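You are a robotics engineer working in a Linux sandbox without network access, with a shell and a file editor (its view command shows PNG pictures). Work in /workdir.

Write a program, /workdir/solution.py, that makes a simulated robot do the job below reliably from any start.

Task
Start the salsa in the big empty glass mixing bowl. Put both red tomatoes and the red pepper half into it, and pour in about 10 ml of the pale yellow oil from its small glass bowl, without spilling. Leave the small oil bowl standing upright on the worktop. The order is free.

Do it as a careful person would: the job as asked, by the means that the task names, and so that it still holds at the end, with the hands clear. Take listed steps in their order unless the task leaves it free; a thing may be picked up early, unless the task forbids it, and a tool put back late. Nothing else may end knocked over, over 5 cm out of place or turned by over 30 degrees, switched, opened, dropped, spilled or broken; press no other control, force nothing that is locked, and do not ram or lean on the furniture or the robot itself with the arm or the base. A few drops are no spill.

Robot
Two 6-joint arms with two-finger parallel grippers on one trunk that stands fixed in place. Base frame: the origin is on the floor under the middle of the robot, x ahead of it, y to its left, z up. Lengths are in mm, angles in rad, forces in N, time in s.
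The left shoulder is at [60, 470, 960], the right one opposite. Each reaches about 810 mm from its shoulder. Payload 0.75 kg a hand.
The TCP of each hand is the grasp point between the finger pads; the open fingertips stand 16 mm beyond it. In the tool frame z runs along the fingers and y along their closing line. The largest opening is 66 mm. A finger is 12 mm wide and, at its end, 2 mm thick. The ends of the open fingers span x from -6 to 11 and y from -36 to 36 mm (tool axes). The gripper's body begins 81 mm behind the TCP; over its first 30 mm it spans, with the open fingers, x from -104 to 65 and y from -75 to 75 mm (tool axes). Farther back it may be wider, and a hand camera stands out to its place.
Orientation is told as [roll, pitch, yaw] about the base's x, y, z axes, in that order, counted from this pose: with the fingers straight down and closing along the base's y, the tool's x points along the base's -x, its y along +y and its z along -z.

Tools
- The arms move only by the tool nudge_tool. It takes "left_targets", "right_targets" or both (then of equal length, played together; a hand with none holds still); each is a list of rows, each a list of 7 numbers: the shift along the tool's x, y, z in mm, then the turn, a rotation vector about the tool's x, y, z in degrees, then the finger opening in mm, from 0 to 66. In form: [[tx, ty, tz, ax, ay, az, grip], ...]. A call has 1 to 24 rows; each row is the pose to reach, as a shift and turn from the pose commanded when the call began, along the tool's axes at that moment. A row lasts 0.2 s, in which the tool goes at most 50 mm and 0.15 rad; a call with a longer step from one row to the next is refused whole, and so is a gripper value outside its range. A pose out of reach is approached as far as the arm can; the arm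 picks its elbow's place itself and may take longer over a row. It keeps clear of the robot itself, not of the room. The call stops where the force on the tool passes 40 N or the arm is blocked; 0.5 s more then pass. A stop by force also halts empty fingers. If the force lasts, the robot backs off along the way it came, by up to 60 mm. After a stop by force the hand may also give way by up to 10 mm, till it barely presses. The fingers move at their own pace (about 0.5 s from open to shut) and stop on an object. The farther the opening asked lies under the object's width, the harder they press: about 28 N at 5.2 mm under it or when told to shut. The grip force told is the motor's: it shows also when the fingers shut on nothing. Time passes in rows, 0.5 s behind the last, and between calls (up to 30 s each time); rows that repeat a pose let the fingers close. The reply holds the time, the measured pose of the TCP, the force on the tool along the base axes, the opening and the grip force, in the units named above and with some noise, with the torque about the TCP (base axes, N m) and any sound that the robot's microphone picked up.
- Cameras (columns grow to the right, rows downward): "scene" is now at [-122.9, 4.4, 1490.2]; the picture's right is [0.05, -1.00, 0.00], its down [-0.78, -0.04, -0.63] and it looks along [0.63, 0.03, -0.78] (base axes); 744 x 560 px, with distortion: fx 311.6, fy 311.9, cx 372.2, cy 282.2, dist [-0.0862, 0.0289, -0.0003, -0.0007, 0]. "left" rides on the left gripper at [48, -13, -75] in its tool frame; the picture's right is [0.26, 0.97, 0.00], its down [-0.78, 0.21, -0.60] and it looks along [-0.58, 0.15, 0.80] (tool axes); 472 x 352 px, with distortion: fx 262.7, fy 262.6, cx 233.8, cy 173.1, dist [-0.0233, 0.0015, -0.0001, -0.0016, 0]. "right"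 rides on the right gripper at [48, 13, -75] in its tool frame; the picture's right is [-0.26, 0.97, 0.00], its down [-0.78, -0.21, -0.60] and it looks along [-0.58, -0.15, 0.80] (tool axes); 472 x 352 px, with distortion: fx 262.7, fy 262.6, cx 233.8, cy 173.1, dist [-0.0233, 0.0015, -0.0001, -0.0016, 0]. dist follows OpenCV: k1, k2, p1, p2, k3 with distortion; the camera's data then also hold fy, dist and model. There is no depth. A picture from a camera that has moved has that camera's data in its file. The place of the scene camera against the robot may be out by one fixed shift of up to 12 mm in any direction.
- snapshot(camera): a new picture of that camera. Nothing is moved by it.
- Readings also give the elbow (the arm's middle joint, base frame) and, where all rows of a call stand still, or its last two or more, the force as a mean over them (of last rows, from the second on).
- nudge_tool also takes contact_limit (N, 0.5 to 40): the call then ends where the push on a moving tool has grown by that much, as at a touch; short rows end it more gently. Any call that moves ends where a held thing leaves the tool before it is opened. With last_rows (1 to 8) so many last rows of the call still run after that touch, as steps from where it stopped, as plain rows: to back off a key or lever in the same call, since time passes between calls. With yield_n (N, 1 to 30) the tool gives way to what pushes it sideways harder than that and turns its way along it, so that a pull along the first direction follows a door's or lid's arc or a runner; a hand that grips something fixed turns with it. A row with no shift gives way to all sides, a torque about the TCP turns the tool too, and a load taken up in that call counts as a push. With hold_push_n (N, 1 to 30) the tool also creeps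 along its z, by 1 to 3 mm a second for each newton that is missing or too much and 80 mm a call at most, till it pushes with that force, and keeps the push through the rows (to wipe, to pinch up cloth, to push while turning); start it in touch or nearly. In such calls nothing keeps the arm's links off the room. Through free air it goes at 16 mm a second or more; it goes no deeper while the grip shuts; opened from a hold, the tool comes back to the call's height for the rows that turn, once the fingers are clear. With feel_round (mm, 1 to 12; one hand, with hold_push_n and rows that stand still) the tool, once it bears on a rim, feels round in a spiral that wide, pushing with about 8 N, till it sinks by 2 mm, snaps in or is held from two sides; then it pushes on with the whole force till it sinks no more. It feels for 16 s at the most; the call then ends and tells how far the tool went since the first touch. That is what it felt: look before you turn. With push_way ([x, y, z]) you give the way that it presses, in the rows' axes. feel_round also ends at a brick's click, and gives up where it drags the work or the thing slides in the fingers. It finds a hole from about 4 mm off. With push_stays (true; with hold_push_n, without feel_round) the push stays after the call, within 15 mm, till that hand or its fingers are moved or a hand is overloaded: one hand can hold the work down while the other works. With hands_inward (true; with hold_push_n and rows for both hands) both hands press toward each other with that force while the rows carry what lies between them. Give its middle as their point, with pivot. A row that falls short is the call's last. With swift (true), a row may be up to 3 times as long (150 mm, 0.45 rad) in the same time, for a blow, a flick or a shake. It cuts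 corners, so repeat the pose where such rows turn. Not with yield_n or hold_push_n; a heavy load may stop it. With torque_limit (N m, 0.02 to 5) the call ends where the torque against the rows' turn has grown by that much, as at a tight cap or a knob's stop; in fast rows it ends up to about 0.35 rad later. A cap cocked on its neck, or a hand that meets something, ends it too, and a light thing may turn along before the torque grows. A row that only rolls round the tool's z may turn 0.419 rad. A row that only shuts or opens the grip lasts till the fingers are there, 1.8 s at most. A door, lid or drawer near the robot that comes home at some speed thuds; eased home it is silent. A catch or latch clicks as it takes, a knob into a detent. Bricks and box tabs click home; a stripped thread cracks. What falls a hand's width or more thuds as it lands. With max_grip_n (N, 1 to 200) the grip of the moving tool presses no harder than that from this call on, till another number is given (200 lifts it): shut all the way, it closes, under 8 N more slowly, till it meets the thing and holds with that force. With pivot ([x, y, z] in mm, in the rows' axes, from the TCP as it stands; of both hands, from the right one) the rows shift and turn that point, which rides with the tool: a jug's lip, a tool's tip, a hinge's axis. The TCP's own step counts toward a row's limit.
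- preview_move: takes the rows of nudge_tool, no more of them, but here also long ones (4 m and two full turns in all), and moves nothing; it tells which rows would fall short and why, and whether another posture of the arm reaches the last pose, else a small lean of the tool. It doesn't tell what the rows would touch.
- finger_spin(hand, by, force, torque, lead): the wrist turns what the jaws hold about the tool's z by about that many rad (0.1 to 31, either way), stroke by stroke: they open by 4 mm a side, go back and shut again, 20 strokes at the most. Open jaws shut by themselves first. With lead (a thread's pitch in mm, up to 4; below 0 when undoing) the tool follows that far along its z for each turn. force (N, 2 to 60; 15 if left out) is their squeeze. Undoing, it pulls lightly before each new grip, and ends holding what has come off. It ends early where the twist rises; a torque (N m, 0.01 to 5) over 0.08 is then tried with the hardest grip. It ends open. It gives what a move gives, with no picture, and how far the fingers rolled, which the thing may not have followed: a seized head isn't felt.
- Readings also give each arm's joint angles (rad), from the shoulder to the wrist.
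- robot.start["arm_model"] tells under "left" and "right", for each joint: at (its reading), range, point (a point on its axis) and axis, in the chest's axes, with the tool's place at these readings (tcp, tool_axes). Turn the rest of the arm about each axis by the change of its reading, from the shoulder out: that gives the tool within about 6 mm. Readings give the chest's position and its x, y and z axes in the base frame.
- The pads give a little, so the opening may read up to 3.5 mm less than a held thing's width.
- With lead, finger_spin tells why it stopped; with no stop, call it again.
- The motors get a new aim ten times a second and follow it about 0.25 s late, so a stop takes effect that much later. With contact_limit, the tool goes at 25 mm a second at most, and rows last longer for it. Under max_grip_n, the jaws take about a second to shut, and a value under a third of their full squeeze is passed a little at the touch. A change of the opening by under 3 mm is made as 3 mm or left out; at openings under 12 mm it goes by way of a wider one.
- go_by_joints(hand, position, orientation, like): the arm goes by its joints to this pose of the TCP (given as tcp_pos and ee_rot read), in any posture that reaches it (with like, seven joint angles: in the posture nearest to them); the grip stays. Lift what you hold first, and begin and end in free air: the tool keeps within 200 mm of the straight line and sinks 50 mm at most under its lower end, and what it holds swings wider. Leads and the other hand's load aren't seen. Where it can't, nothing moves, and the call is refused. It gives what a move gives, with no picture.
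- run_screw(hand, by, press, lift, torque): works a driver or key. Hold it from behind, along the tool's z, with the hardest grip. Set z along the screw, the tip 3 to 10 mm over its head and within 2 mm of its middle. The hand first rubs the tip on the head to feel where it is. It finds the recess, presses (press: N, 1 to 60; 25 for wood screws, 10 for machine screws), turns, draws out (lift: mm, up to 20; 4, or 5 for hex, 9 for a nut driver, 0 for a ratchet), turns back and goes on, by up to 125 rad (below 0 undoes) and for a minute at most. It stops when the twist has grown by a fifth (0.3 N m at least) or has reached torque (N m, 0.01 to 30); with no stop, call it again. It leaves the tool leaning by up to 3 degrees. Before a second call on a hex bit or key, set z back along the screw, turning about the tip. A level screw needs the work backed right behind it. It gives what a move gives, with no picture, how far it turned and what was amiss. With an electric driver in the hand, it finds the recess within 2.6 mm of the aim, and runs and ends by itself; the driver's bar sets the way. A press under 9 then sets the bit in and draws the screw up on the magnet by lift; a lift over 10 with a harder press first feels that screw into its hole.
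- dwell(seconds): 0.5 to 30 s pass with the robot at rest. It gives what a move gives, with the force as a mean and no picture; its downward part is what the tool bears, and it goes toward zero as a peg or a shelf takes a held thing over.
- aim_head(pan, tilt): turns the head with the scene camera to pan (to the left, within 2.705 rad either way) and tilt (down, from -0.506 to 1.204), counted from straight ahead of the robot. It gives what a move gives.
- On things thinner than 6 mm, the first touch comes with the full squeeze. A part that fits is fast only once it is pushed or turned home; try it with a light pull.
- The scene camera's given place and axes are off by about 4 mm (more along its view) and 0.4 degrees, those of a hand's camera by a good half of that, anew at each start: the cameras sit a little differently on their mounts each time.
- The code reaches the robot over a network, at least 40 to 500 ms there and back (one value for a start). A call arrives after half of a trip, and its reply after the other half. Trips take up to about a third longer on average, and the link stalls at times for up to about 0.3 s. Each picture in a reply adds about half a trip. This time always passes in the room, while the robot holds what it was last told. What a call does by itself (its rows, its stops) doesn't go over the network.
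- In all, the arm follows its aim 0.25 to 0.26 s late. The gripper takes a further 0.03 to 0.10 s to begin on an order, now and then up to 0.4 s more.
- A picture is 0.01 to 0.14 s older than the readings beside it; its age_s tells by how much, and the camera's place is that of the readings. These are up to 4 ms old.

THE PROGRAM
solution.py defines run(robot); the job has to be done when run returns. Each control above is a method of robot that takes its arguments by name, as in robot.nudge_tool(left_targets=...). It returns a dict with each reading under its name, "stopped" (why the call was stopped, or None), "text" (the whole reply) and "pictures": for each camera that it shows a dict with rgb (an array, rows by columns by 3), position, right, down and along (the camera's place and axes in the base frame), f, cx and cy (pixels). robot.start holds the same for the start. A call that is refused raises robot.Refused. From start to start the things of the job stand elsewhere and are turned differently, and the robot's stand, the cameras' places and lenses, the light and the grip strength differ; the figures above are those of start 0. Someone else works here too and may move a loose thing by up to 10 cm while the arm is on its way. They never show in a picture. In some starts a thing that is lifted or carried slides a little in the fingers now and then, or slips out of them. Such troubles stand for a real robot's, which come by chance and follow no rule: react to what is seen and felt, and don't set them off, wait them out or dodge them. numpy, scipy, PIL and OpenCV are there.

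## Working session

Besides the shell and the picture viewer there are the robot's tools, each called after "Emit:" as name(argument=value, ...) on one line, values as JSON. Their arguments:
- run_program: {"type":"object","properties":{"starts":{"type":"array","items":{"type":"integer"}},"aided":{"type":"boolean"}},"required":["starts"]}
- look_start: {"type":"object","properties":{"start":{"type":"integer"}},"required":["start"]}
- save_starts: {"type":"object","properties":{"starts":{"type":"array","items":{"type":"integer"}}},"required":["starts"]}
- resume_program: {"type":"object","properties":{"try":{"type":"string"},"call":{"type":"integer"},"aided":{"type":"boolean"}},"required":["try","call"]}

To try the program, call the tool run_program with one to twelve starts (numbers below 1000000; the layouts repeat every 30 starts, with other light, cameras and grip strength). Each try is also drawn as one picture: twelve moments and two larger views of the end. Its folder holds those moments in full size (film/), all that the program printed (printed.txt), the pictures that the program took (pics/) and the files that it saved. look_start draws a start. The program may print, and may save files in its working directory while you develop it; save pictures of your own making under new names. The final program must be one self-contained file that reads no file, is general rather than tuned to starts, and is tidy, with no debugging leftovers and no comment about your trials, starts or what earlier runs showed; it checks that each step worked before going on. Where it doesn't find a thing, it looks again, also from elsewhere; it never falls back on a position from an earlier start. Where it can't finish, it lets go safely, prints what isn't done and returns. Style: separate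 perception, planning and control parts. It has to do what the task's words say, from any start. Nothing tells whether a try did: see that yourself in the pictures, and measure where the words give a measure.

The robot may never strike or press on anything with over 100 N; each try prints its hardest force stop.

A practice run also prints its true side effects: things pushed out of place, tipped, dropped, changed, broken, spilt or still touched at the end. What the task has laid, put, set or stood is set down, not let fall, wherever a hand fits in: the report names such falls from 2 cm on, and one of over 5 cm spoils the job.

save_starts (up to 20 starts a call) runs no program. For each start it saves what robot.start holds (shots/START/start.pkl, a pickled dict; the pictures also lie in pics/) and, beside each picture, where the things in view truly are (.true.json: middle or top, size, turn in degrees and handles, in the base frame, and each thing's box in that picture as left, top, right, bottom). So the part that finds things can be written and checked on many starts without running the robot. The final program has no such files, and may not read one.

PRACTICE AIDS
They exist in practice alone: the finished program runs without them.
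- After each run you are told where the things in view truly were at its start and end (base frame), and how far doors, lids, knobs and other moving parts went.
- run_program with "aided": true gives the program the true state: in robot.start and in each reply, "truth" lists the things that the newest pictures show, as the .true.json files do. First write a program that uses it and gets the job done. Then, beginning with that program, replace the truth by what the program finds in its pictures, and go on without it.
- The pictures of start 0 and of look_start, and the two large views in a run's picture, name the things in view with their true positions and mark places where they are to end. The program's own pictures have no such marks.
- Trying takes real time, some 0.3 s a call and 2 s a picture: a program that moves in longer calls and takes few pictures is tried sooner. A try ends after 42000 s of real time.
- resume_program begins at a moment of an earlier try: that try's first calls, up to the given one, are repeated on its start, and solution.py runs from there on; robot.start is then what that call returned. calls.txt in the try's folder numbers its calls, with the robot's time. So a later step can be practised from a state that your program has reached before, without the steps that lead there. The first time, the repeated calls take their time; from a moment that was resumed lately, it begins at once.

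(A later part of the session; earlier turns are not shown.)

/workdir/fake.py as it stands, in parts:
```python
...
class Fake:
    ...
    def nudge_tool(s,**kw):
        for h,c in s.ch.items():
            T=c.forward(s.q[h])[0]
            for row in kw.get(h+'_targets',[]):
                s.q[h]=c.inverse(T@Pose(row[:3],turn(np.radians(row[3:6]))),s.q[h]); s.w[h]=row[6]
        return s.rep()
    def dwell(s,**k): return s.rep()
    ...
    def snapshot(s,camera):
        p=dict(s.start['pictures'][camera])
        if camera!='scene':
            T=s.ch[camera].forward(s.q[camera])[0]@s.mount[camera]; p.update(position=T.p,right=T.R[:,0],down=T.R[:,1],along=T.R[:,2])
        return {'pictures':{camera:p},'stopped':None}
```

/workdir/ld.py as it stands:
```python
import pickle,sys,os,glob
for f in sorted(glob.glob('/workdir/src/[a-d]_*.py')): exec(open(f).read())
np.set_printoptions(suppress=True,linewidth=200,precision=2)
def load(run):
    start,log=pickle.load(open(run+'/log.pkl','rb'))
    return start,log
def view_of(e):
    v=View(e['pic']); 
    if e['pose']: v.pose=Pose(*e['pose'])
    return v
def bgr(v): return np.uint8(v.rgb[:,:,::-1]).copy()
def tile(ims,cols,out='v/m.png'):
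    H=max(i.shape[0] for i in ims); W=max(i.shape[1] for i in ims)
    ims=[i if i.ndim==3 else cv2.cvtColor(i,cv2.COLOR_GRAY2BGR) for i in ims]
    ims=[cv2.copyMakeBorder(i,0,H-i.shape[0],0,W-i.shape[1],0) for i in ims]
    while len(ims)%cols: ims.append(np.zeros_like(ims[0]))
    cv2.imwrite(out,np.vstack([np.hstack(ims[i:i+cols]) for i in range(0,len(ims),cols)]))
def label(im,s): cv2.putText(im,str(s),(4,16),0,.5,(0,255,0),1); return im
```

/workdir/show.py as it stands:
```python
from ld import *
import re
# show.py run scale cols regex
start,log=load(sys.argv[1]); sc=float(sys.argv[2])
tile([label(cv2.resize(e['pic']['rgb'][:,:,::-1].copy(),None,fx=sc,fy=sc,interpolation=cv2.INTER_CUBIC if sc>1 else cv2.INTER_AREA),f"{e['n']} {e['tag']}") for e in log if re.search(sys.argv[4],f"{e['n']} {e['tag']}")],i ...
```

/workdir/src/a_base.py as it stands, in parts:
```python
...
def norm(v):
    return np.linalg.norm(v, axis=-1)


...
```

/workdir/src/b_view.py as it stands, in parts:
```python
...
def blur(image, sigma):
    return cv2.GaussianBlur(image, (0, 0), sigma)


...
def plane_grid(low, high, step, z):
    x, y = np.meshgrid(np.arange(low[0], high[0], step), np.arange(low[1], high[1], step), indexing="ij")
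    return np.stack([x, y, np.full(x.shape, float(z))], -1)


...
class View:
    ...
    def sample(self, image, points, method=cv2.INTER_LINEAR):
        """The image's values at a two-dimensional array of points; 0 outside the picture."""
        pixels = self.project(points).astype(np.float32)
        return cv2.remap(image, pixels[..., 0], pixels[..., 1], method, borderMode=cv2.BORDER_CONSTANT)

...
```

```bash
cd /workdir; head -75 runs/010_start0/printed.txt | cut -c1-190; python3 show.py runs/010_start0 0.8 4 'tilt\d|tilt$|lift2|back'
```

```text
[3] look  right True upd [ 3.41  2.86 -1.5 ] [2.09 1.18 0.68] cpu 1.21
[4] look  left True upd [10.26  6.2  -2.77] [-1.03 -0.75 -2.13] cpu 1.04
[5] go right [ 492. -301. 1069.] calls 1 err [ 3.05 -0.63  2.24] [ 0.55 -0.11 -0.27] w 66.0 
[6] look before right True upd [-5.33 -2.72 -1.22] [-0.39  0.14  0.16] cpu 0.89
disc [ 488.72 -298.79  918.  ] 32.56902313232422
[7] go right [ 465.44 -307.9   988.  ] calls 1 err [ 1.37 -2.31 -4.06] [-0.06  0.05  0.03] w 66.0 
[8] look before right True upd [ 0.01 -0.41 -0.48] [0.06 0.07 0.07] cpu 0.27
disc [ 488.2  -299.05  918.  ] 32.798370361328125
[9] go right [ 478.89 -302.69  973.  ] calls 1 err [-2.64  1.13  1.92] [ 0.16 -0.3   0.44] w 66.0 
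[10] look before right True upd [-0.07  0.04 -0.52] [-0.05 -0.   -0.06] cpu 0.33
disc [ 488.45 -299.3   918.  ] 32.54425048828125
[12] go right [ 435.99 -299.32  976.21] calls 1 err [-1.02  0.05  1.64] [ 0.13 -0.07 -0.05] w 21.8 
[13] look pre right True upd [-0.01 -0.46 -0.77] [-0.05 -0.1   0.05] cpu 0.32
[15] go right [ 447.78 -298.46  938.  ] calls 2 err [ 0.59 -0.01 -0.68] [ 0.03 -0.12  0.02] w 21.8 
[16] look at right True upd [-0.01 -0.46 -0.59] [-0.1  -0.02 -0.01] cpu 0.30
[{'name': 'oil bowl', 'centre': [492.0, -301.0, 919.0], 'size': [87.0, 87.0, 38.0], 'yaw': -16.0, 'tilt': 0, 'foot_top_z': [900.0, 938.0]}]
width 3.5
[18] look closed right True upd [-0.68 -0.87 -0.12] [-0.03 -0.01  0.03] cpu 0.18
[{'name': 'oil bowl', 'centre': [492.0, -302.0, 919.0], 'size': [87.0, 87.0, 38.0], 'yaw': -18.0, 'tilt': 1, 'foot_top_z': [899.0, 939.0]}]
[19] go right [ 448.49 -299.73  966.8 ] calls 1 err [-1.35  0.66 -3.95] [ 0.12  1.1  -0.09] w 3.5 
[20] look lift right True upd [-0.42 -1.08  0.1 ] [-0.02  0.07 -0.04] cpu 0.29
[{'name': 'oil bowl', 'centre': [490.0, -303.0, 944.0], 'size': [87.0, 87.0, 38.0], 'yaw': -18.0, 'tilt': 2, 'foot_top_z': [923.0, 964.0]}]
[21] go right [ 448.49 -299.73 1056.8 ] calls 1 err [-0.22 -1.68  1.72] [ 0.29 -0.22 -0.41] w 3.5 
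[22] look lift2 right True upd [-0.16 -0.26 -0.55] [-0.07  0.06  0.09] cpu 0.36
[{'name': 'oil bowl', 'centre': [491.0, -304.0, 1040.0], 'size': [87.0, 87.0, 38.0], 'yaw': -18.0, 'tilt': 1, 'foot_top_z': [1020.0, 1060.0]}]
[24] go right [ 319.16   13.99 1058.8 ] calls 2 err [ 0.02  1.01 -1.62] [-0.52 -0.72 -0.8 ] w 3.5 
[25] look tilt0 right True upd [-1.44 -3.2   3.41] [-0.37 -0.73 -0.14] cpu 0.49
[26] go right [ 331.03   29.97 1057.91] calls 1 err [-0.07  0.13  0.25] [-0.21 -0.46  0.09] w 3.5 
[27] look tilt9 right True upd [ 0.54  2.55 -3.19] [-0.    0.37 -0.1 ] cpu 0.46
[29] go right [ 332.3    28.62 1041.83] calls 2 err [ 0.81 -0.22  1.21] [-0.17  0.15 -0.01] w 3.5 
[30] look tilt right False upd [-0.67 -0.75  0.15] [-0.02  0.11  0.04] cpu 0.15
[{'name': 'oil bowl', 'centre': [366.0, 41.0, 1019.0], 'size': [87.0, 87.0, 38.0], 'yaw': 0.0, 'tilt': 18, 'foot_top_z': [981.0, 1056.0]}]
[31] go left [ 267.92  187.8  1115.  ] calls 1 err [-0.2  -1.54  0.67] [ 0.39 -0.54 -0.05] w 66.0 
[32] look side left True upd [-0.64  0.21  0.75] [-0.3   0.26  0.12] cpu 0.69
[33] go left [ 300.55  143.52 1060.  ] calls 1 err [0.63 1.83 0.06] [ 0.19 -0.06  0.27] w 66.0 
[34] look side left True upd [ 4.85 -6.06 -2.95] [-0.28 -0.16  0.1 ] cpu 0.25
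[35] go right [ 333.41   27.45 1036.68] calls 1 err [ 0.84 -0.6   1.55] [-0.02 -0.09 -0.23] w 3.5 
[36] look tilt22 right False upd [-0.58 -0.76 -0.07] [-0.03 -0.   -0.06] cpu 0.18
[37] look side22 left True upd [ 1.41 -0.81 -2.36] [ 0.09 -0.05  0.06] cpu 0.21
[{'name': 'oil bowl', 'centre': [366.0, 41.0, 1013.0], 'size': [87.0, 87.0, 38.0], 'yaw': 1.0, 'tilt': 23, 'foot_top_z': [971.0, 1055.0]}]
[39] look tiltw22 right False upd [-0.01 -0.5   0.1 ] [ 0.    0.02 -0.03] cpu 0.22
[40] go right [ 334.55   26.25 1040.59] calls 1 err [-0.27  0.57 -1.74] [ 0.22  0.12 -0.05] w 3.5 
[41] look tilt26 right False upd [-0.75 -0.71 -0.15] [-0.06  0.01 -0.03] cpu 0.21
[42] look side26 left True upd [ 0.41  0.01 -1.56] [0.14 0.06 0.01] cpu 0.32
[{'name': 'oil bowl', 'centre': [364.0, 42.0, 1013.0], 'size': [87.0, 87.0, 38.0], 'yaw': 2.0, 'tilt': 27, 'foot_top_z': [968.0, 1058.0]}]
[44] look tiltw26 right False upd [ 0.1 -0.2  1.1] [ 0.05 -0.03 -0.  ] cpu 0.19
[45] go right [ 335.52   25.22 1043.44] calls 1 err [ 0.76  0.1  -1.49] [-0.14 -0.06 -0.24] w 3.5 
[46] look tilt29 right False upd [-0.61 -0.45  0.13] [-0.06  0.03 -0.02] cpu 0.14
[47] look side29 left True upd [ 0.36  0.21 -1.21] [0.03 0.   0.01] cpu 0.27
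[{'name': 'oil bowl', 'centre': [366.0, 41.0, 1016.0], 'size': [87.0, 87.0, 38.0], 'yaw': 2.0, 'tilt': 30, 'foot_top_z': [969.0, 1063.0]}]
[49] look tiltw29 right False upd [-0.01 -0.7   0.49] [ 0.04 -0.03 -0.02] cpu 0.17
[50] go right [ 336.59   24.08 1046.22] calls 1 err [ 0.45  0.01 -0.51] [-0.01 -0.05  0.  ] w 3.5 
[51] look tilt32 right False upd [-0.46 -0.72  0.18] [-0.1   0.05 -0.02] cpu 0.18
[52] look side32 left True upd [-0.28  0.39 -0.45] [ 0.05 -0.02 -0.05] cpu 0.27
[{'name': 'oil bowl', 'centre': [366.0, 42.0, 1020.0], 'size': [87.0, 87.0, 38.0], 'yaw': 3.0, 'tilt': 33, 'foot_top_z': [970.0, 1069.0]}]
[54] look tiltw32 right False upd [ 0.01 -0.3   0.8 ] [ 0.08 -0.06 -0.05] cpu 0.19
[55] go right [ 337.76   22.84 1048.91] calls 1 err [-0.46  0.01  0.61] [ 0.1  -0.36 -0.07] w 3.5 
[56] look tilt35 right False upd [-0.74 -0.69  0.13] [-0.07  0.08  0.03] cpu 0.21
[57] look side35 left True upd [ 0.25  0.25 -0.61] [-0.03 -0.02 -0.03] cpu 0.23
[{'name': 'oil bowl', 'centre': [365.0, 41.0, 1023.0], 'size': [87.0, 87.0, 38.0], 'yaw': 5.0, 'tilt': 36, 'foot_top_z': [972.0, 1075.0]}]
[59] look tiltw35 right False upd [-0.09 -0.2   0.7 ] [ 0.08 -0.05 -0.04] cpu 0.20
[60] go right [ 339.03   21.5  1051.5 ] calls 1 err [0.48 0.49 2.84] [ 0.25  0.09 -0.17] w 3.5 
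[61] look tilt38 right False upd [-0.86 -0.67  0.15] [-0.1   0.05  0.06] cpu 0.16
[62] look side38 left True upd [-0.12  0.37 -0.4 ] [ 0.   -0.03 -0.04] cpu 0.29
[{'name': 'oil bowl', 'centre': [366.0, 41.0, 1028.0], 'size': [87.0, 87.0, 38.0], 'yaw': 6.0, 'tilt': 39, 'foot_top_z': [974.0, 1081.0]}]
[64] look tiltw38 right False upd [ 0.29 -0.2  -0.81] [-0.11  0.1  -0.03] cpu 0.15
[65] go right [ 340.39   20.07 1054.  ] calls 1 err [ 0.21 -0.45 -2.6 ] [-0.26  0.29  0.12] w 3.5 
[66] look tilt41 right False upd [-0.45 -0.49  0.32] [-0.03  0.03  0.02] cpu 0.17
[67] look side41 left True upd [ 0.26  0.13 -0.47] [-0.02 -0.02 -0.02] cpu 0.36
[{'name': 'oil bowl', 'centre': [366.0, 40.0, 1025.0], 'size': [87.0, 87.0, 38.0], 'yaw': 7.0, 'tilt': 42, 'foot_top_z': [969.0, 1080.0]}]
[69] look tiltw41 right False upd [-0.1 -0.5  0.2] [ 0.02  0.01 -0.04] cpu 0.15
[71] go right [ 332.3    28.62 1041.83] calls 2 err [-1.2   0.5  -0.68] [-0.17  0.16  0.09] w 3.5 
[72] look back right False upd [-0.51 -1.15 -0.06] [-0.02  0.06  0.02] cpu 0.21
[73] look side left True upd [ 0.09  0.07 -0.32] [ 0.05 -0.01 -0.05] cpu 0.25
[75] go right [ 448.49 -299.73 1056.8 ] calls 2 err [-0.84 -0.42  3.5 ] [ 0.81 -0.29  0.27] w 3.5 
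```

View /workdir/v/m.png

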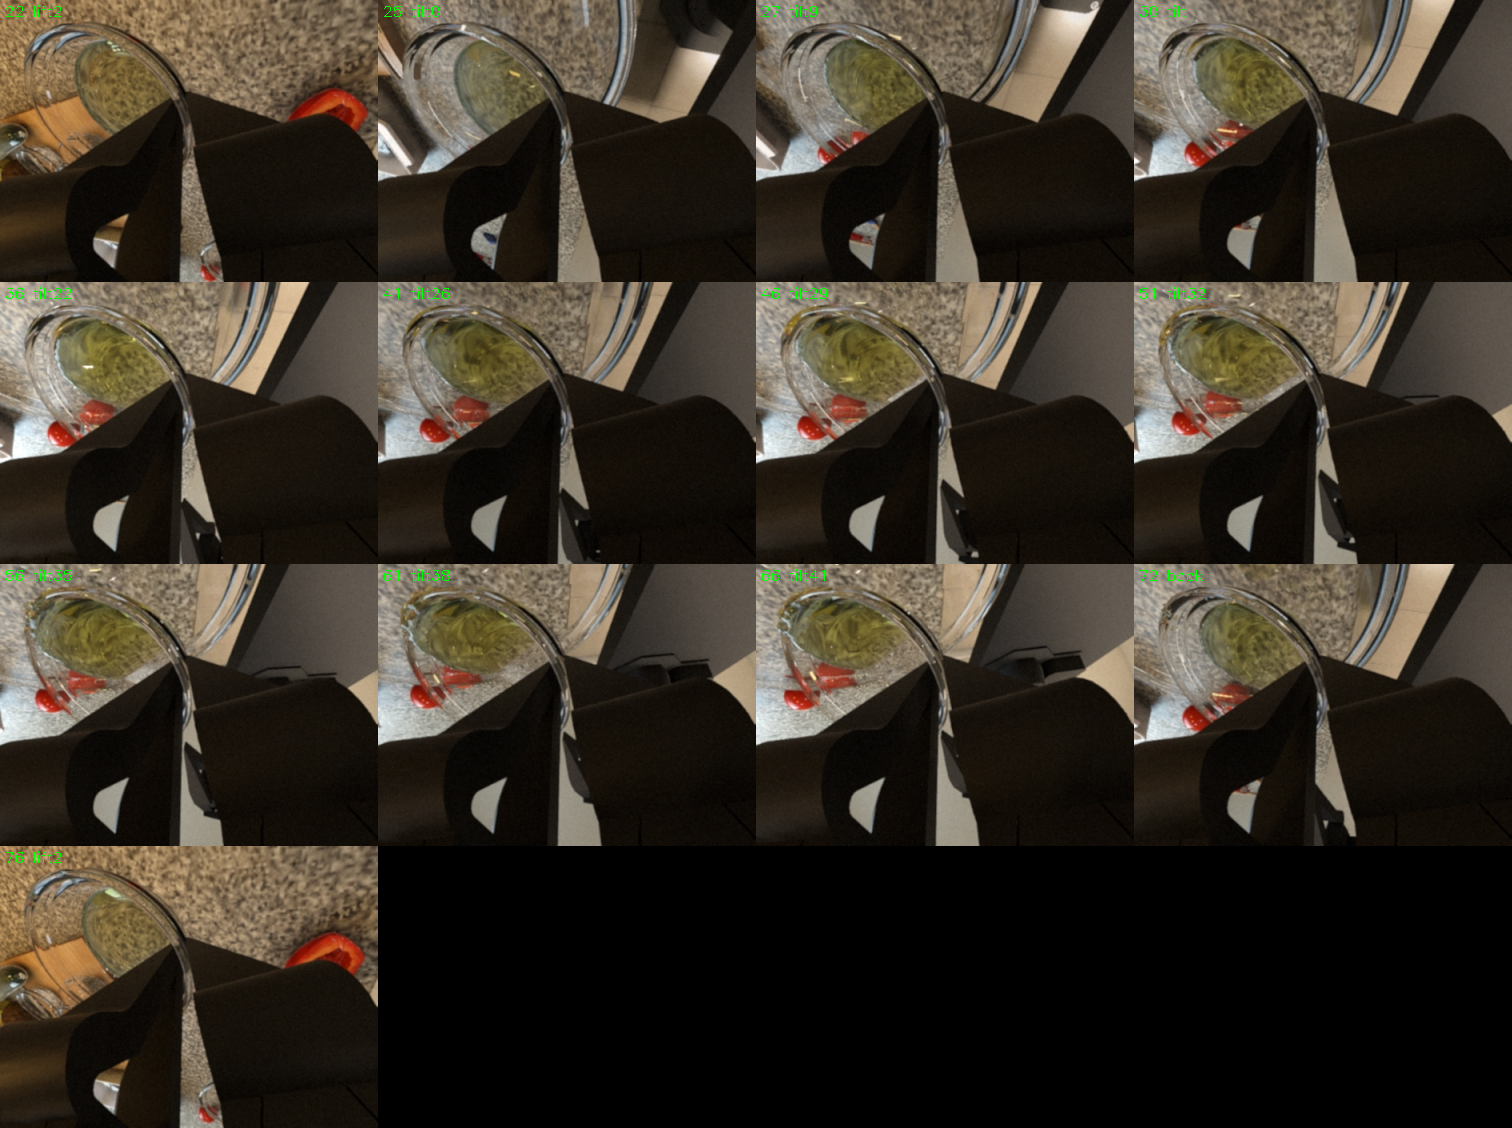

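```bash
cd /workdir; python3 show.py runs/010_start0 1.0 3 'side\d|puddle|73 side'
```

```text
(no output)
```

View /workdir/v/m.png

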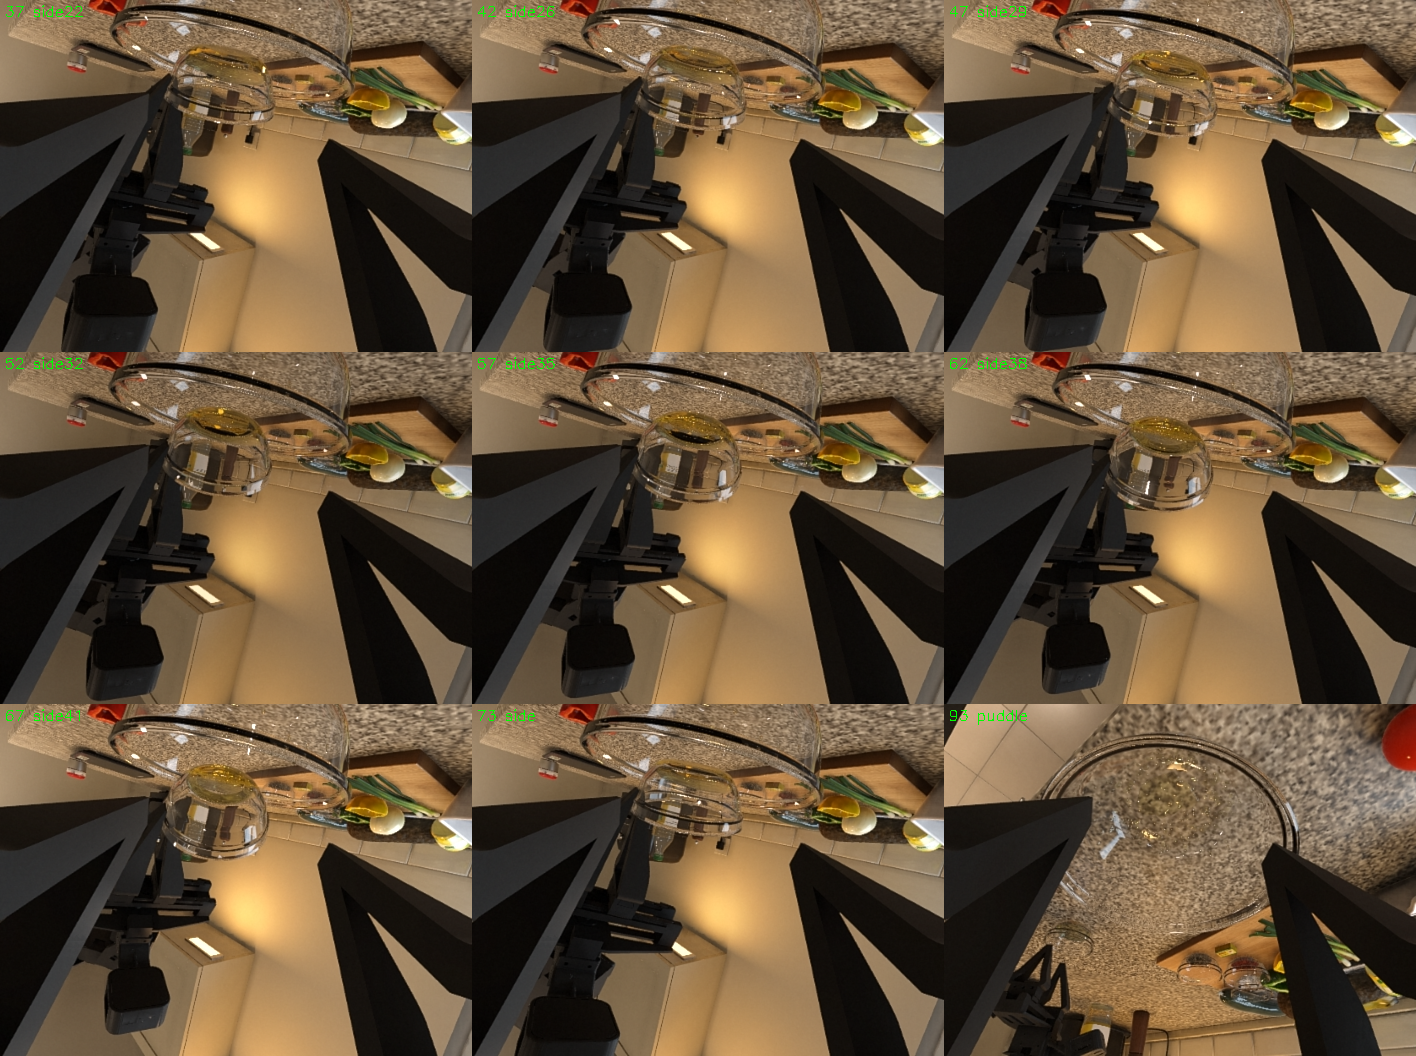

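```bash
cd /workdir; cat > t13.py <<'E'
from ld import *
start,log=load('runs/010_start0')
E={e['n']:e for e in log}
def crop(n,x0,y0,x1,y1,sc,flip=False):
    im=cv2.resize(E[n]['pic']['rgb'][y0:y1,x0:x1,::-1].copy(),None,fx=sc,fy=sc,interpolation=cv2.INTER_CUBIC)
    return label(im[::-1,::-1].copy() if flip else im,n)
tile([crop(73,145,45,295,155,5,1),crop(57,145,45,295,155,5,1),crop(22,10,15,260,195,3),crop(56,10,15,260,195,3)],2)
E
python3 t13.py
```

```text
(no output)
```

View /workdir/v/m.png

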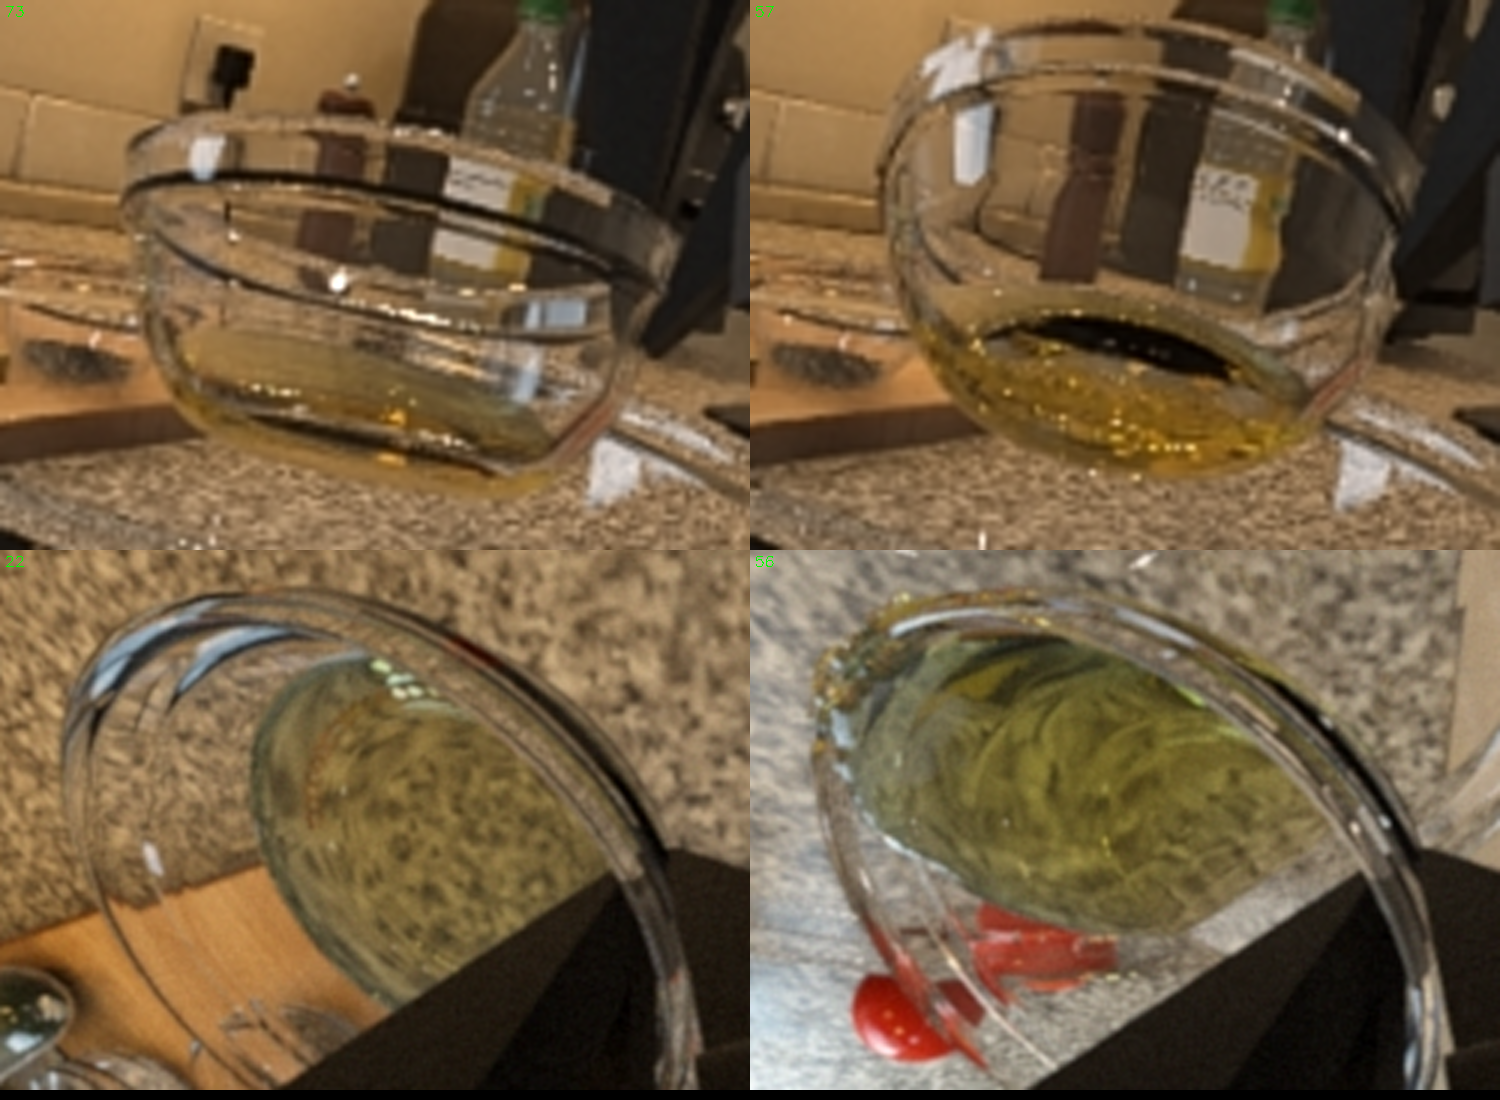

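```bash
cd /workdir; head -30 runs/010_start0/calls.txt | cut -c1-150; cat > solution.py <<'E'
import numpy as np
from scipy.spatial.transform import Rotation
def run(robot):
    rep=robot.dwell(seconds=0.5)
    print(list(robot.start.keys()))
    R=Rotation.from_euler('xyz',rep['right_ee_rot']).as_matrix()@np.diag([-1.,1,-1])
    x=R[:,0].copy(); x[2]=0; x/=np.linalg.norm(x)
    ax=R.T@np.cross([0,0,1],x)
    rows=[[*(R.T@[0,0,-min(k*5,50)]),*(ax*k*2.0),0] for k in range(1,21)]
    rows=[[float(a) for a in r] for r in rows]
    rep=robot.nudge_tool(right_targets=rows); print(rep['text'])
    rep=robot.dwell(seconds=4); print(rep['text'])
    robot.snapshot(camera='right'); robot.snapshot(camera='scene')
E
```

```text
1 1.2 s aim_head
2 1.3 s snapshot
3 1.8 s snapshot
4 3.1 s snapshot
5 7.6 s nudge_tool
6 7.6 s snapshot
7 10.4 s nudge_tool
8 10.5 s snapshot
9 13.2 s nudge_tool
10 13.3 s snapshot
11 15.0 s nudge_tool
12 18.3 s nudge_tool
13 18.3 s snapshot
14 21.1 s nudge_tool
15 22.1 s nudge_tool
16 22.2 s snapshot
17 23.9 s nudge_tool
18 24.0 s snapshot
19 26.2 s nudge_tool
20 26.3 s snapshot
21 29.2 s nudge_tool
22 29.3 s snapshot
23 35.2 s nudge_tool
24 36.2 s nudge_tool
25 36.3 s snapshot
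26 39.2 s nudge_tool
27 39.3 s snapshot
28 42.2 s nudge_tool
29 43.6 s nudge_tool
30 43.7 s snapshot
```

Emit:
resume_program(try="010_start0", call=21, aided=true)

```text
start 0: the program ran to its end; ended at 40 s after 5 calls; force stops 0; side effects: oil bowl tipped; spilled 7 ml or g; oil bowl is still touched; something was spilt; picture: runs/011_start0/film.png
truly, at the start (base frame, mm): tomato middle [459.0, 216.0, 923.0]; glass mixing bowl middle [402.0, 9.0, 949.0], turned -164.0 degrees; tomato middle [545.0, 285.0, 921.0]; red pepper half middle [361.0, -213.0, 916.0], turned -127.0 degrees; oil bowl middle [492.0, -301.0, 919.0], turned -16.0 degrees; speckled worktop top [740.0, 0.0, 900.0], turned -90.0 degrees; teaspoon middle [460.0, 700.0, 907.0], turned -82.0 degrees; pastry brush middle [540.0, 720.0, 906.0], turned -75.0 degrees
truly, at the end (base frame, mm): tomato middle [459.0, 216.0, 923.0]; glass mixing bowl middle [402.0, 9.0, 949.0], turned -164.0 degrees; tomato middle [545.0, 285.0, 921.0]; red pepper half middle [361.0, -213.0, 916.0], turned -127.0 degrees; oil bowl middle [495.0, -296.0, 1005.0], turned -14.0 degrees; speckled worktop top [740.0, 0.0, 900.0], turned -90.0 degrees; pepper bowl middle [687.0, -158.0, 937.0], turned -90.0 degrees; stock cube middle [679.0, -95.0, 923.0], turned -90.0 degrees; teaspoon middle [460.0, 700.0, 907.0], turned -82.0 degrees; paprika bowl middle [746.0, -93.0, 937.0], turned -90.0 degrees; chopping board middle [748.0, -50.0, 909.0], turned -78.0 degrees; pastry brush middle [540.0, 720.0, 906.0], turned -75.0 degrees; salt bowl middle [827.0, -123.0, 937.0], turned -90.0 degrees; kitchen scale middle [540.0, -720.0, 909.0], turned -86.0 degrees; yellow pepper half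 middle [757.0, -1.0, 933.0], turned -162.0 degrees
['stopped', 'text', 't', 'left_tcp_pos', 'left_ee_rot', 'left_contact_force', 'left_wrist_torque', 'left_width', 'left_finger_force', 'left_joint angles', 'left_elbow', 'right_tcp_pos', 'right_ee_rot', 'right_contact_force', 'right_wrist_torque', 'right_width', 'right_finger_force', 'right_joint angles', 'right_elbow', "right joints allow a turn about the tool's z of", 'chest position', 'chest axes', 'head pan, tilt', 'truth', 'pictures', 'arm_model']
t: 35.0
left_tcp_pos: [300.0, 470.4, 1157.7]
left_ee_rot: [-0.002, 0.01, 0.0]
left_contact_force: [0.0, 0.7, 0.2]
left_wrist_torque: [0.02, 0.0, 0.05]
left_width: 66.0
left_finger_force: 0.0
left_joint angles: [-0.002, -0.335, 0.0, 1.587, 0.002, 1.902, -0.003]
left_elbow: [18.1, 470.0, 1263.0]
right_tcp_pos: [452.5, -304.9, 1018.9]
right_ee_rot: [-0.332, -0.663, 1.66]
right_contact_force: [9.9, 2.8, 2.0]
right_wrist_torque: [-0.18, -0.07, -0.08]
right_width: 3.5
right_finger_force: 27.8
right_joint angles: [0.129, -0.012, 0.0, 1.899, 0.757, 0.974, -1.766]
right_elbow: [115.0, -462.8, 1260.9]
right joints allow a turn about the tool's z of: [4.712, -1.222]
chest position: [-0.1, -0.1, 960.0]
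chest axes: [[1.0, 0.0, 0.0], [0.0, 1.0, 0.0], [0.0, 0.0, 1.0]]
head pan, tilt: [0.0, 0.752]
t: 39.6
left_tcp_pos: [300.0, 470.4, 1157.7]
left_ee_rot: [-0.002, 0.01, 0.0]
left_contact_force: [-1.1, -0.1, -0.1]
left_mean force: [-0.24, 0.09, -0.17]
left_wrist_torque: [0.01, -0.05, -0.01]
left_width: 66.0
left_finger_force: 0.1
left_joint angles: [-0.002, -0.335, 0.0, 1.587, 0.002, 1.902, -0.003]
left_elbow: [18.1, 470.0, 1263.0]
right_tcp_pos: [451.2, -304.9, 1017.1]
right_ee_rot: [-0.33, -0.668, 1.661]
right_contact_force: [8.4, 1.9, 1.5]
right_mean force: [9.49, 1.67, 2.3]
right_wrist_torque: [-0.08, 0.25, 0.19]
right_width: 3.5
right_finger_force: 27.8
right_joint angles: [0.126, -0.014, 0.0, 1.908, 0.766, 0.972, -1.778]
right_elbow: [115.0, -462.8, 1260.9]
chest position: [-0.1, -0.1, 960.0]
chest axes: [[1.0, 0.0, 0.0], [0.0, 1.0, 0.0], [0.0, 0.0, 1.0]]
head pan, tilt: [0.0, 0.752]
```

```bash
cd /workdir; cat > mkspill.sh <<'E'
cat > solution.py <<EOF
import numpy as np
from scipy.spatial.transform import Rotation
def run(robot):
    rep=robot.start
    R=Rotation.from_euler('xyz',rep['right_ee_rot']).as_matrix()@np.diag([-1.,1,-1])
    x=R[:,0].copy(); x[2]=0; x/=np.linalg.norm(x)
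    ax=R.T@np.cross([0,0,1],x)
    rows=[[*(R.T@[0,0,-min(k*5,40)]),*(ax*k*$1/24),0] for k in range(1,25)]
    rows=[[float(a) for a in r] for r in rows]
    rep=robot.nudge_tool(right_targets=rows)
    rep=robot.dwell(seconds=$2)
    R2=Rotation.from_euler('xyz',rep['right_ee_rot']).as_matrix()@np.diag([-1.,1,-1])
    print('turn',np.degrees(np.arccos((R2@R.T)[2,2])))
    rep=robot.snapshot(camera='right'); print([t for t in rep['truth'] if t['name']=='oil bowl'])
EOF
E
sh mkspill.sh 100 10
```

```text
(no output)
```

Emit:
resume_program(try="010_start0", call=21, aided=true)

```text
start 0: the program ran to its end; ended at 45 s after 3 calls; force stops 0; side effects: oil bowl tipped; spilled 28 ml or g; oil bowl is still touched; something was spilt; picture: runs/012_start0/film.png
truly, at the start (base frame, mm): tomato middle [459.0, 216.0, 923.0]; glass mixing bowl middle [402.0, 9.0, 949.0], turned -164.0 degrees; tomato middle [545.0, 285.0, 921.0]; red pepper half middle [361.0, -213.0, 916.0], turned -127.0 degrees; oil bowl middle [492.0, -301.0, 919.0], turned -16.0 degrees; speckled worktop top [740.0, 0.0, 900.0], turned -90.0 degrees; teaspoon middle [460.0, 700.0, 907.0], turned -82.0 degrees; pastry brush middle [540.0, 720.0, 906.0], turned -75.0 degrees
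truly, at the end (base frame, mm): tomato middle [459.0, 216.0, 923.0]; glass mixing bowl middle [402.0, 9.0, 949.0], turned -164.0 degrees; tomato middle [545.0, 285.0, 921.0]; red pepper half middle [361.0, -213.0, 916.0], turned -127.0 degrees; oil bowl middle [497.0, -291.0, 1035.0], turned 6.0 degrees; speckled worktop top [740.0, 0.0, 900.0], turned -90.0 degrees; pepper bowl middle [687.0, -158.0, 937.0], turned -90.0 degrees; stock cube middle [679.0, -95.0, 923.0], turned -90.0 degrees; teaspoon middle [460.0, 700.0, 907.0], turned -82.0 degrees; paprika bowl middle [746.0, -93.0, 937.0], turned -90.0 degrees; chopping board middle [748.0, -50.0, 909.0], turned -78.0 degrees; pastry brush middle [540.0, 720.0, 906.0], turned -75.0 degrees; salt bowl middle [827.0, -123.0, 937.0], turned -90.0 degrees; kitchen scale middle [540.0, -720.0, 909.0], turned -86.0 degrees; yellow pepper half middle [757.0, -1.0, 933.0], turned -162.0 degrees
turn 100.40952857882016
[{'name': 'oil bowl', 'centre': [497.0, -291.0, 1035.0], 'size': [87.0, 87.0, 38.0], 'yaw': 6.0, 'tilt': 100, 'foot_top_z': [977.0, 1094.0]}]
```

```bash
cd /workdir; sh mkspill.sh 50 15
```

```text
(no output)
```

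Emit:
resume_program(try="010_start0", call=21, aided=true)

```text
start 0: the program ran to its end; ended at 50 s after 3 calls; force stops 0; side effects: oil bowl tipped; spilled 18 ml or g; oil bowl is still touched; something was spilt; picture: runs/013_start0/film.png
truly, at the start (base frame, mm): tomato middle [459.0, 216.0, 923.0]; glass mixing bowl middle [402.0, 9.0, 949.0], turned -164.0 degrees; tomato middle [545.0, 285.0, 921.0]; red pepper half middle [361.0, -213.0, 916.0], turned -127.0 degrees; oil bowl middle [492.0, -301.0, 919.0], turned -16.0 degrees; speckled worktop top [740.0, 0.0, 900.0], turned -90.0 degrees; teaspoon middle [460.0, 700.0, 907.0], turned -82.0 degrees; pastry brush middle [540.0, 720.0, 906.0], turned -75.0 degrees
truly, at the end (base frame, mm): tomato middle [459.0, 216.0, 923.0]; glass mixing bowl middle [402.0, 9.0, 949.0], turned -164.0 degrees; tomato middle [545.0, 285.0, 921.0]; red pepper half middle [361.0, -213.0, 916.0], turned -127.0 degrees; oil bowl middle [495.0, -293.0, 1021.0], turned -13.0 degrees; speckled worktop top [740.0, 0.0, 900.0], turned -90.0 degrees; pepper bowl middle [687.0, -158.0, 937.0], turned -90.0 degrees; stock cube middle [679.0, -95.0, 923.0], turned -90.0 degrees; teaspoon middle [460.0, 700.0, 907.0], turned -82.0 degrees; paprika bowl middle [746.0, -93.0, 937.0], turned -90.0 degrees; chopping board middle [748.0, -50.0, 909.0], turned -78.0 degrees; pastry brush middle [540.0, 720.0, 906.0], turned -75.0 degrees; salt bowl middle [827.0, -123.0, 937.0], turned -90.0 degrees; kitchen scale middle [540.0, -720.0, 909.0], turned -86.0 degrees; yellow pepper half middle [757.0, -1.0, 933.0], turned -162.0 degrees
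turn 50.29222062680132
[{'name': 'oil bowl', 'centre': [495.0, -293.0, 1021.0], 'size': [87.0, 87.0, 38.0], 'yaw': -13.0, 'tilt': 50, 'foot_top_z': [966.0, 1077.0]}]
```

```bash
cd /workdir; sh mkspill.sh 40 25
```

```text
(no output)
```

Emit:
resume_program(try="010_start0", call=21, aided=true)

```text
start 0: the program ran to its end; ended at 60 s after 3 calls; force stops 0; side effects: oil bowl tipped; spilled 8 ml or g; oil bowl is still touched; something was spilt; picture: runs/014_start0/film.png
truly, at the start (base frame, mm): tomato middle [459.0, 216.0, 923.0]; glass mixing bowl middle [402.0, 9.0, 949.0], turned -164.0 degrees; tomato middle [545.0, 285.0, 921.0]; red pepper half middle [361.0, -213.0, 916.0], turned -127.0 degrees; oil bowl middle [492.0, -301.0, 919.0], turned -16.0 degrees; speckled worktop top [740.0, 0.0, 900.0], turned -90.0 degrees; teaspoon middle [460.0, 700.0, 907.0], turned -82.0 degrees; pastry brush middle [540.0, 720.0, 906.0], turned -75.0 degrees
truly, at the end (base frame, mm): tomato middle [459.0, 216.0, 923.0]; glass mixing bowl middle [402.0, 9.0, 949.0], turned -164.0 degrees; tomato middle [545.0, 285.0, 921.0]; red pepper half middle [361.0, -213.0, 916.0], turned -127.0 degrees; oil bowl middle [495.0, -296.0, 1015.0], turned -14.0 degrees; speckled worktop top [740.0, 0.0, 900.0], turned -90.0 degrees; pepper bowl middle [687.0, -158.0, 937.0], turned -90.0 degrees; stock cube middle [679.0, -95.0, 923.0], turned -90.0 degrees; teaspoon middle [460.0, 700.0, 907.0], turned -82.0 degrees; paprika bowl middle [746.0, -93.0, 937.0], turned -90.0 degrees; chopping board middle [748.0, -50.0, 909.0], turned -78.0 degrees; pastry brush middle [540.0, 720.0, 906.0], turned -75.0 degrees; salt bowl middle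 [827.0, -123.0, 937.0], turned -90.0 degrees; kitchen scale middle [540.0, -720.0, 909.0], turned -86.0 degrees; yellow pepper half middle [757.0, -1.0, 933.0], turned -162.0 degrees
turn 40.2385188540676
[{'name': 'oil bowl', 'centre': [495.0, -296.0, 1015.0], 'size': [87.0, 87.0, 38.0], 'yaw': -14.0, 'tilt': 41, 'foot_top_z': [964.0, 1066.0]}]
```

```bash
cd /workdir; cat > t13.py <<'E'
from ld import *
start,log=load('runs/010_start0')
E={e['n']:e for e in log}
ims=[]
for n in (18,22,25,30,46,66):
    v=view_of(E[n]); t=blur(v.tint,.8)[10:200,10:260]; t=t-np.median(t)
    ims.append(label(cv2.cvtColor(cv2.resize(np.uint8(np.clip(128+t*700,0,255)),None,fx=2,fy=2,interpolation=cv2.INTER_CUBIC),8),n))
for n in (6,8,10,86,88,90):
    v=view_of(E[n]); P=plane_grid((428,-360),(548,-240),.33,914); t=blur(v.sample(v.tint,P),1.5); t=t-np.median(t)
    a=cv2.cvtColor(np.uint8(np.clip(128+t*700,0,255)),8); b=np.uint8(v.sample(v.rgb,P,cv2.INTER_CUBIC).clip(0,255)[...,::-1])
    ims.append(label(np.hstack([a[:,:182],b[:,182:]]),n))
tile(ims,3)
E
python3 t13.py
```

```text
(no output)
```

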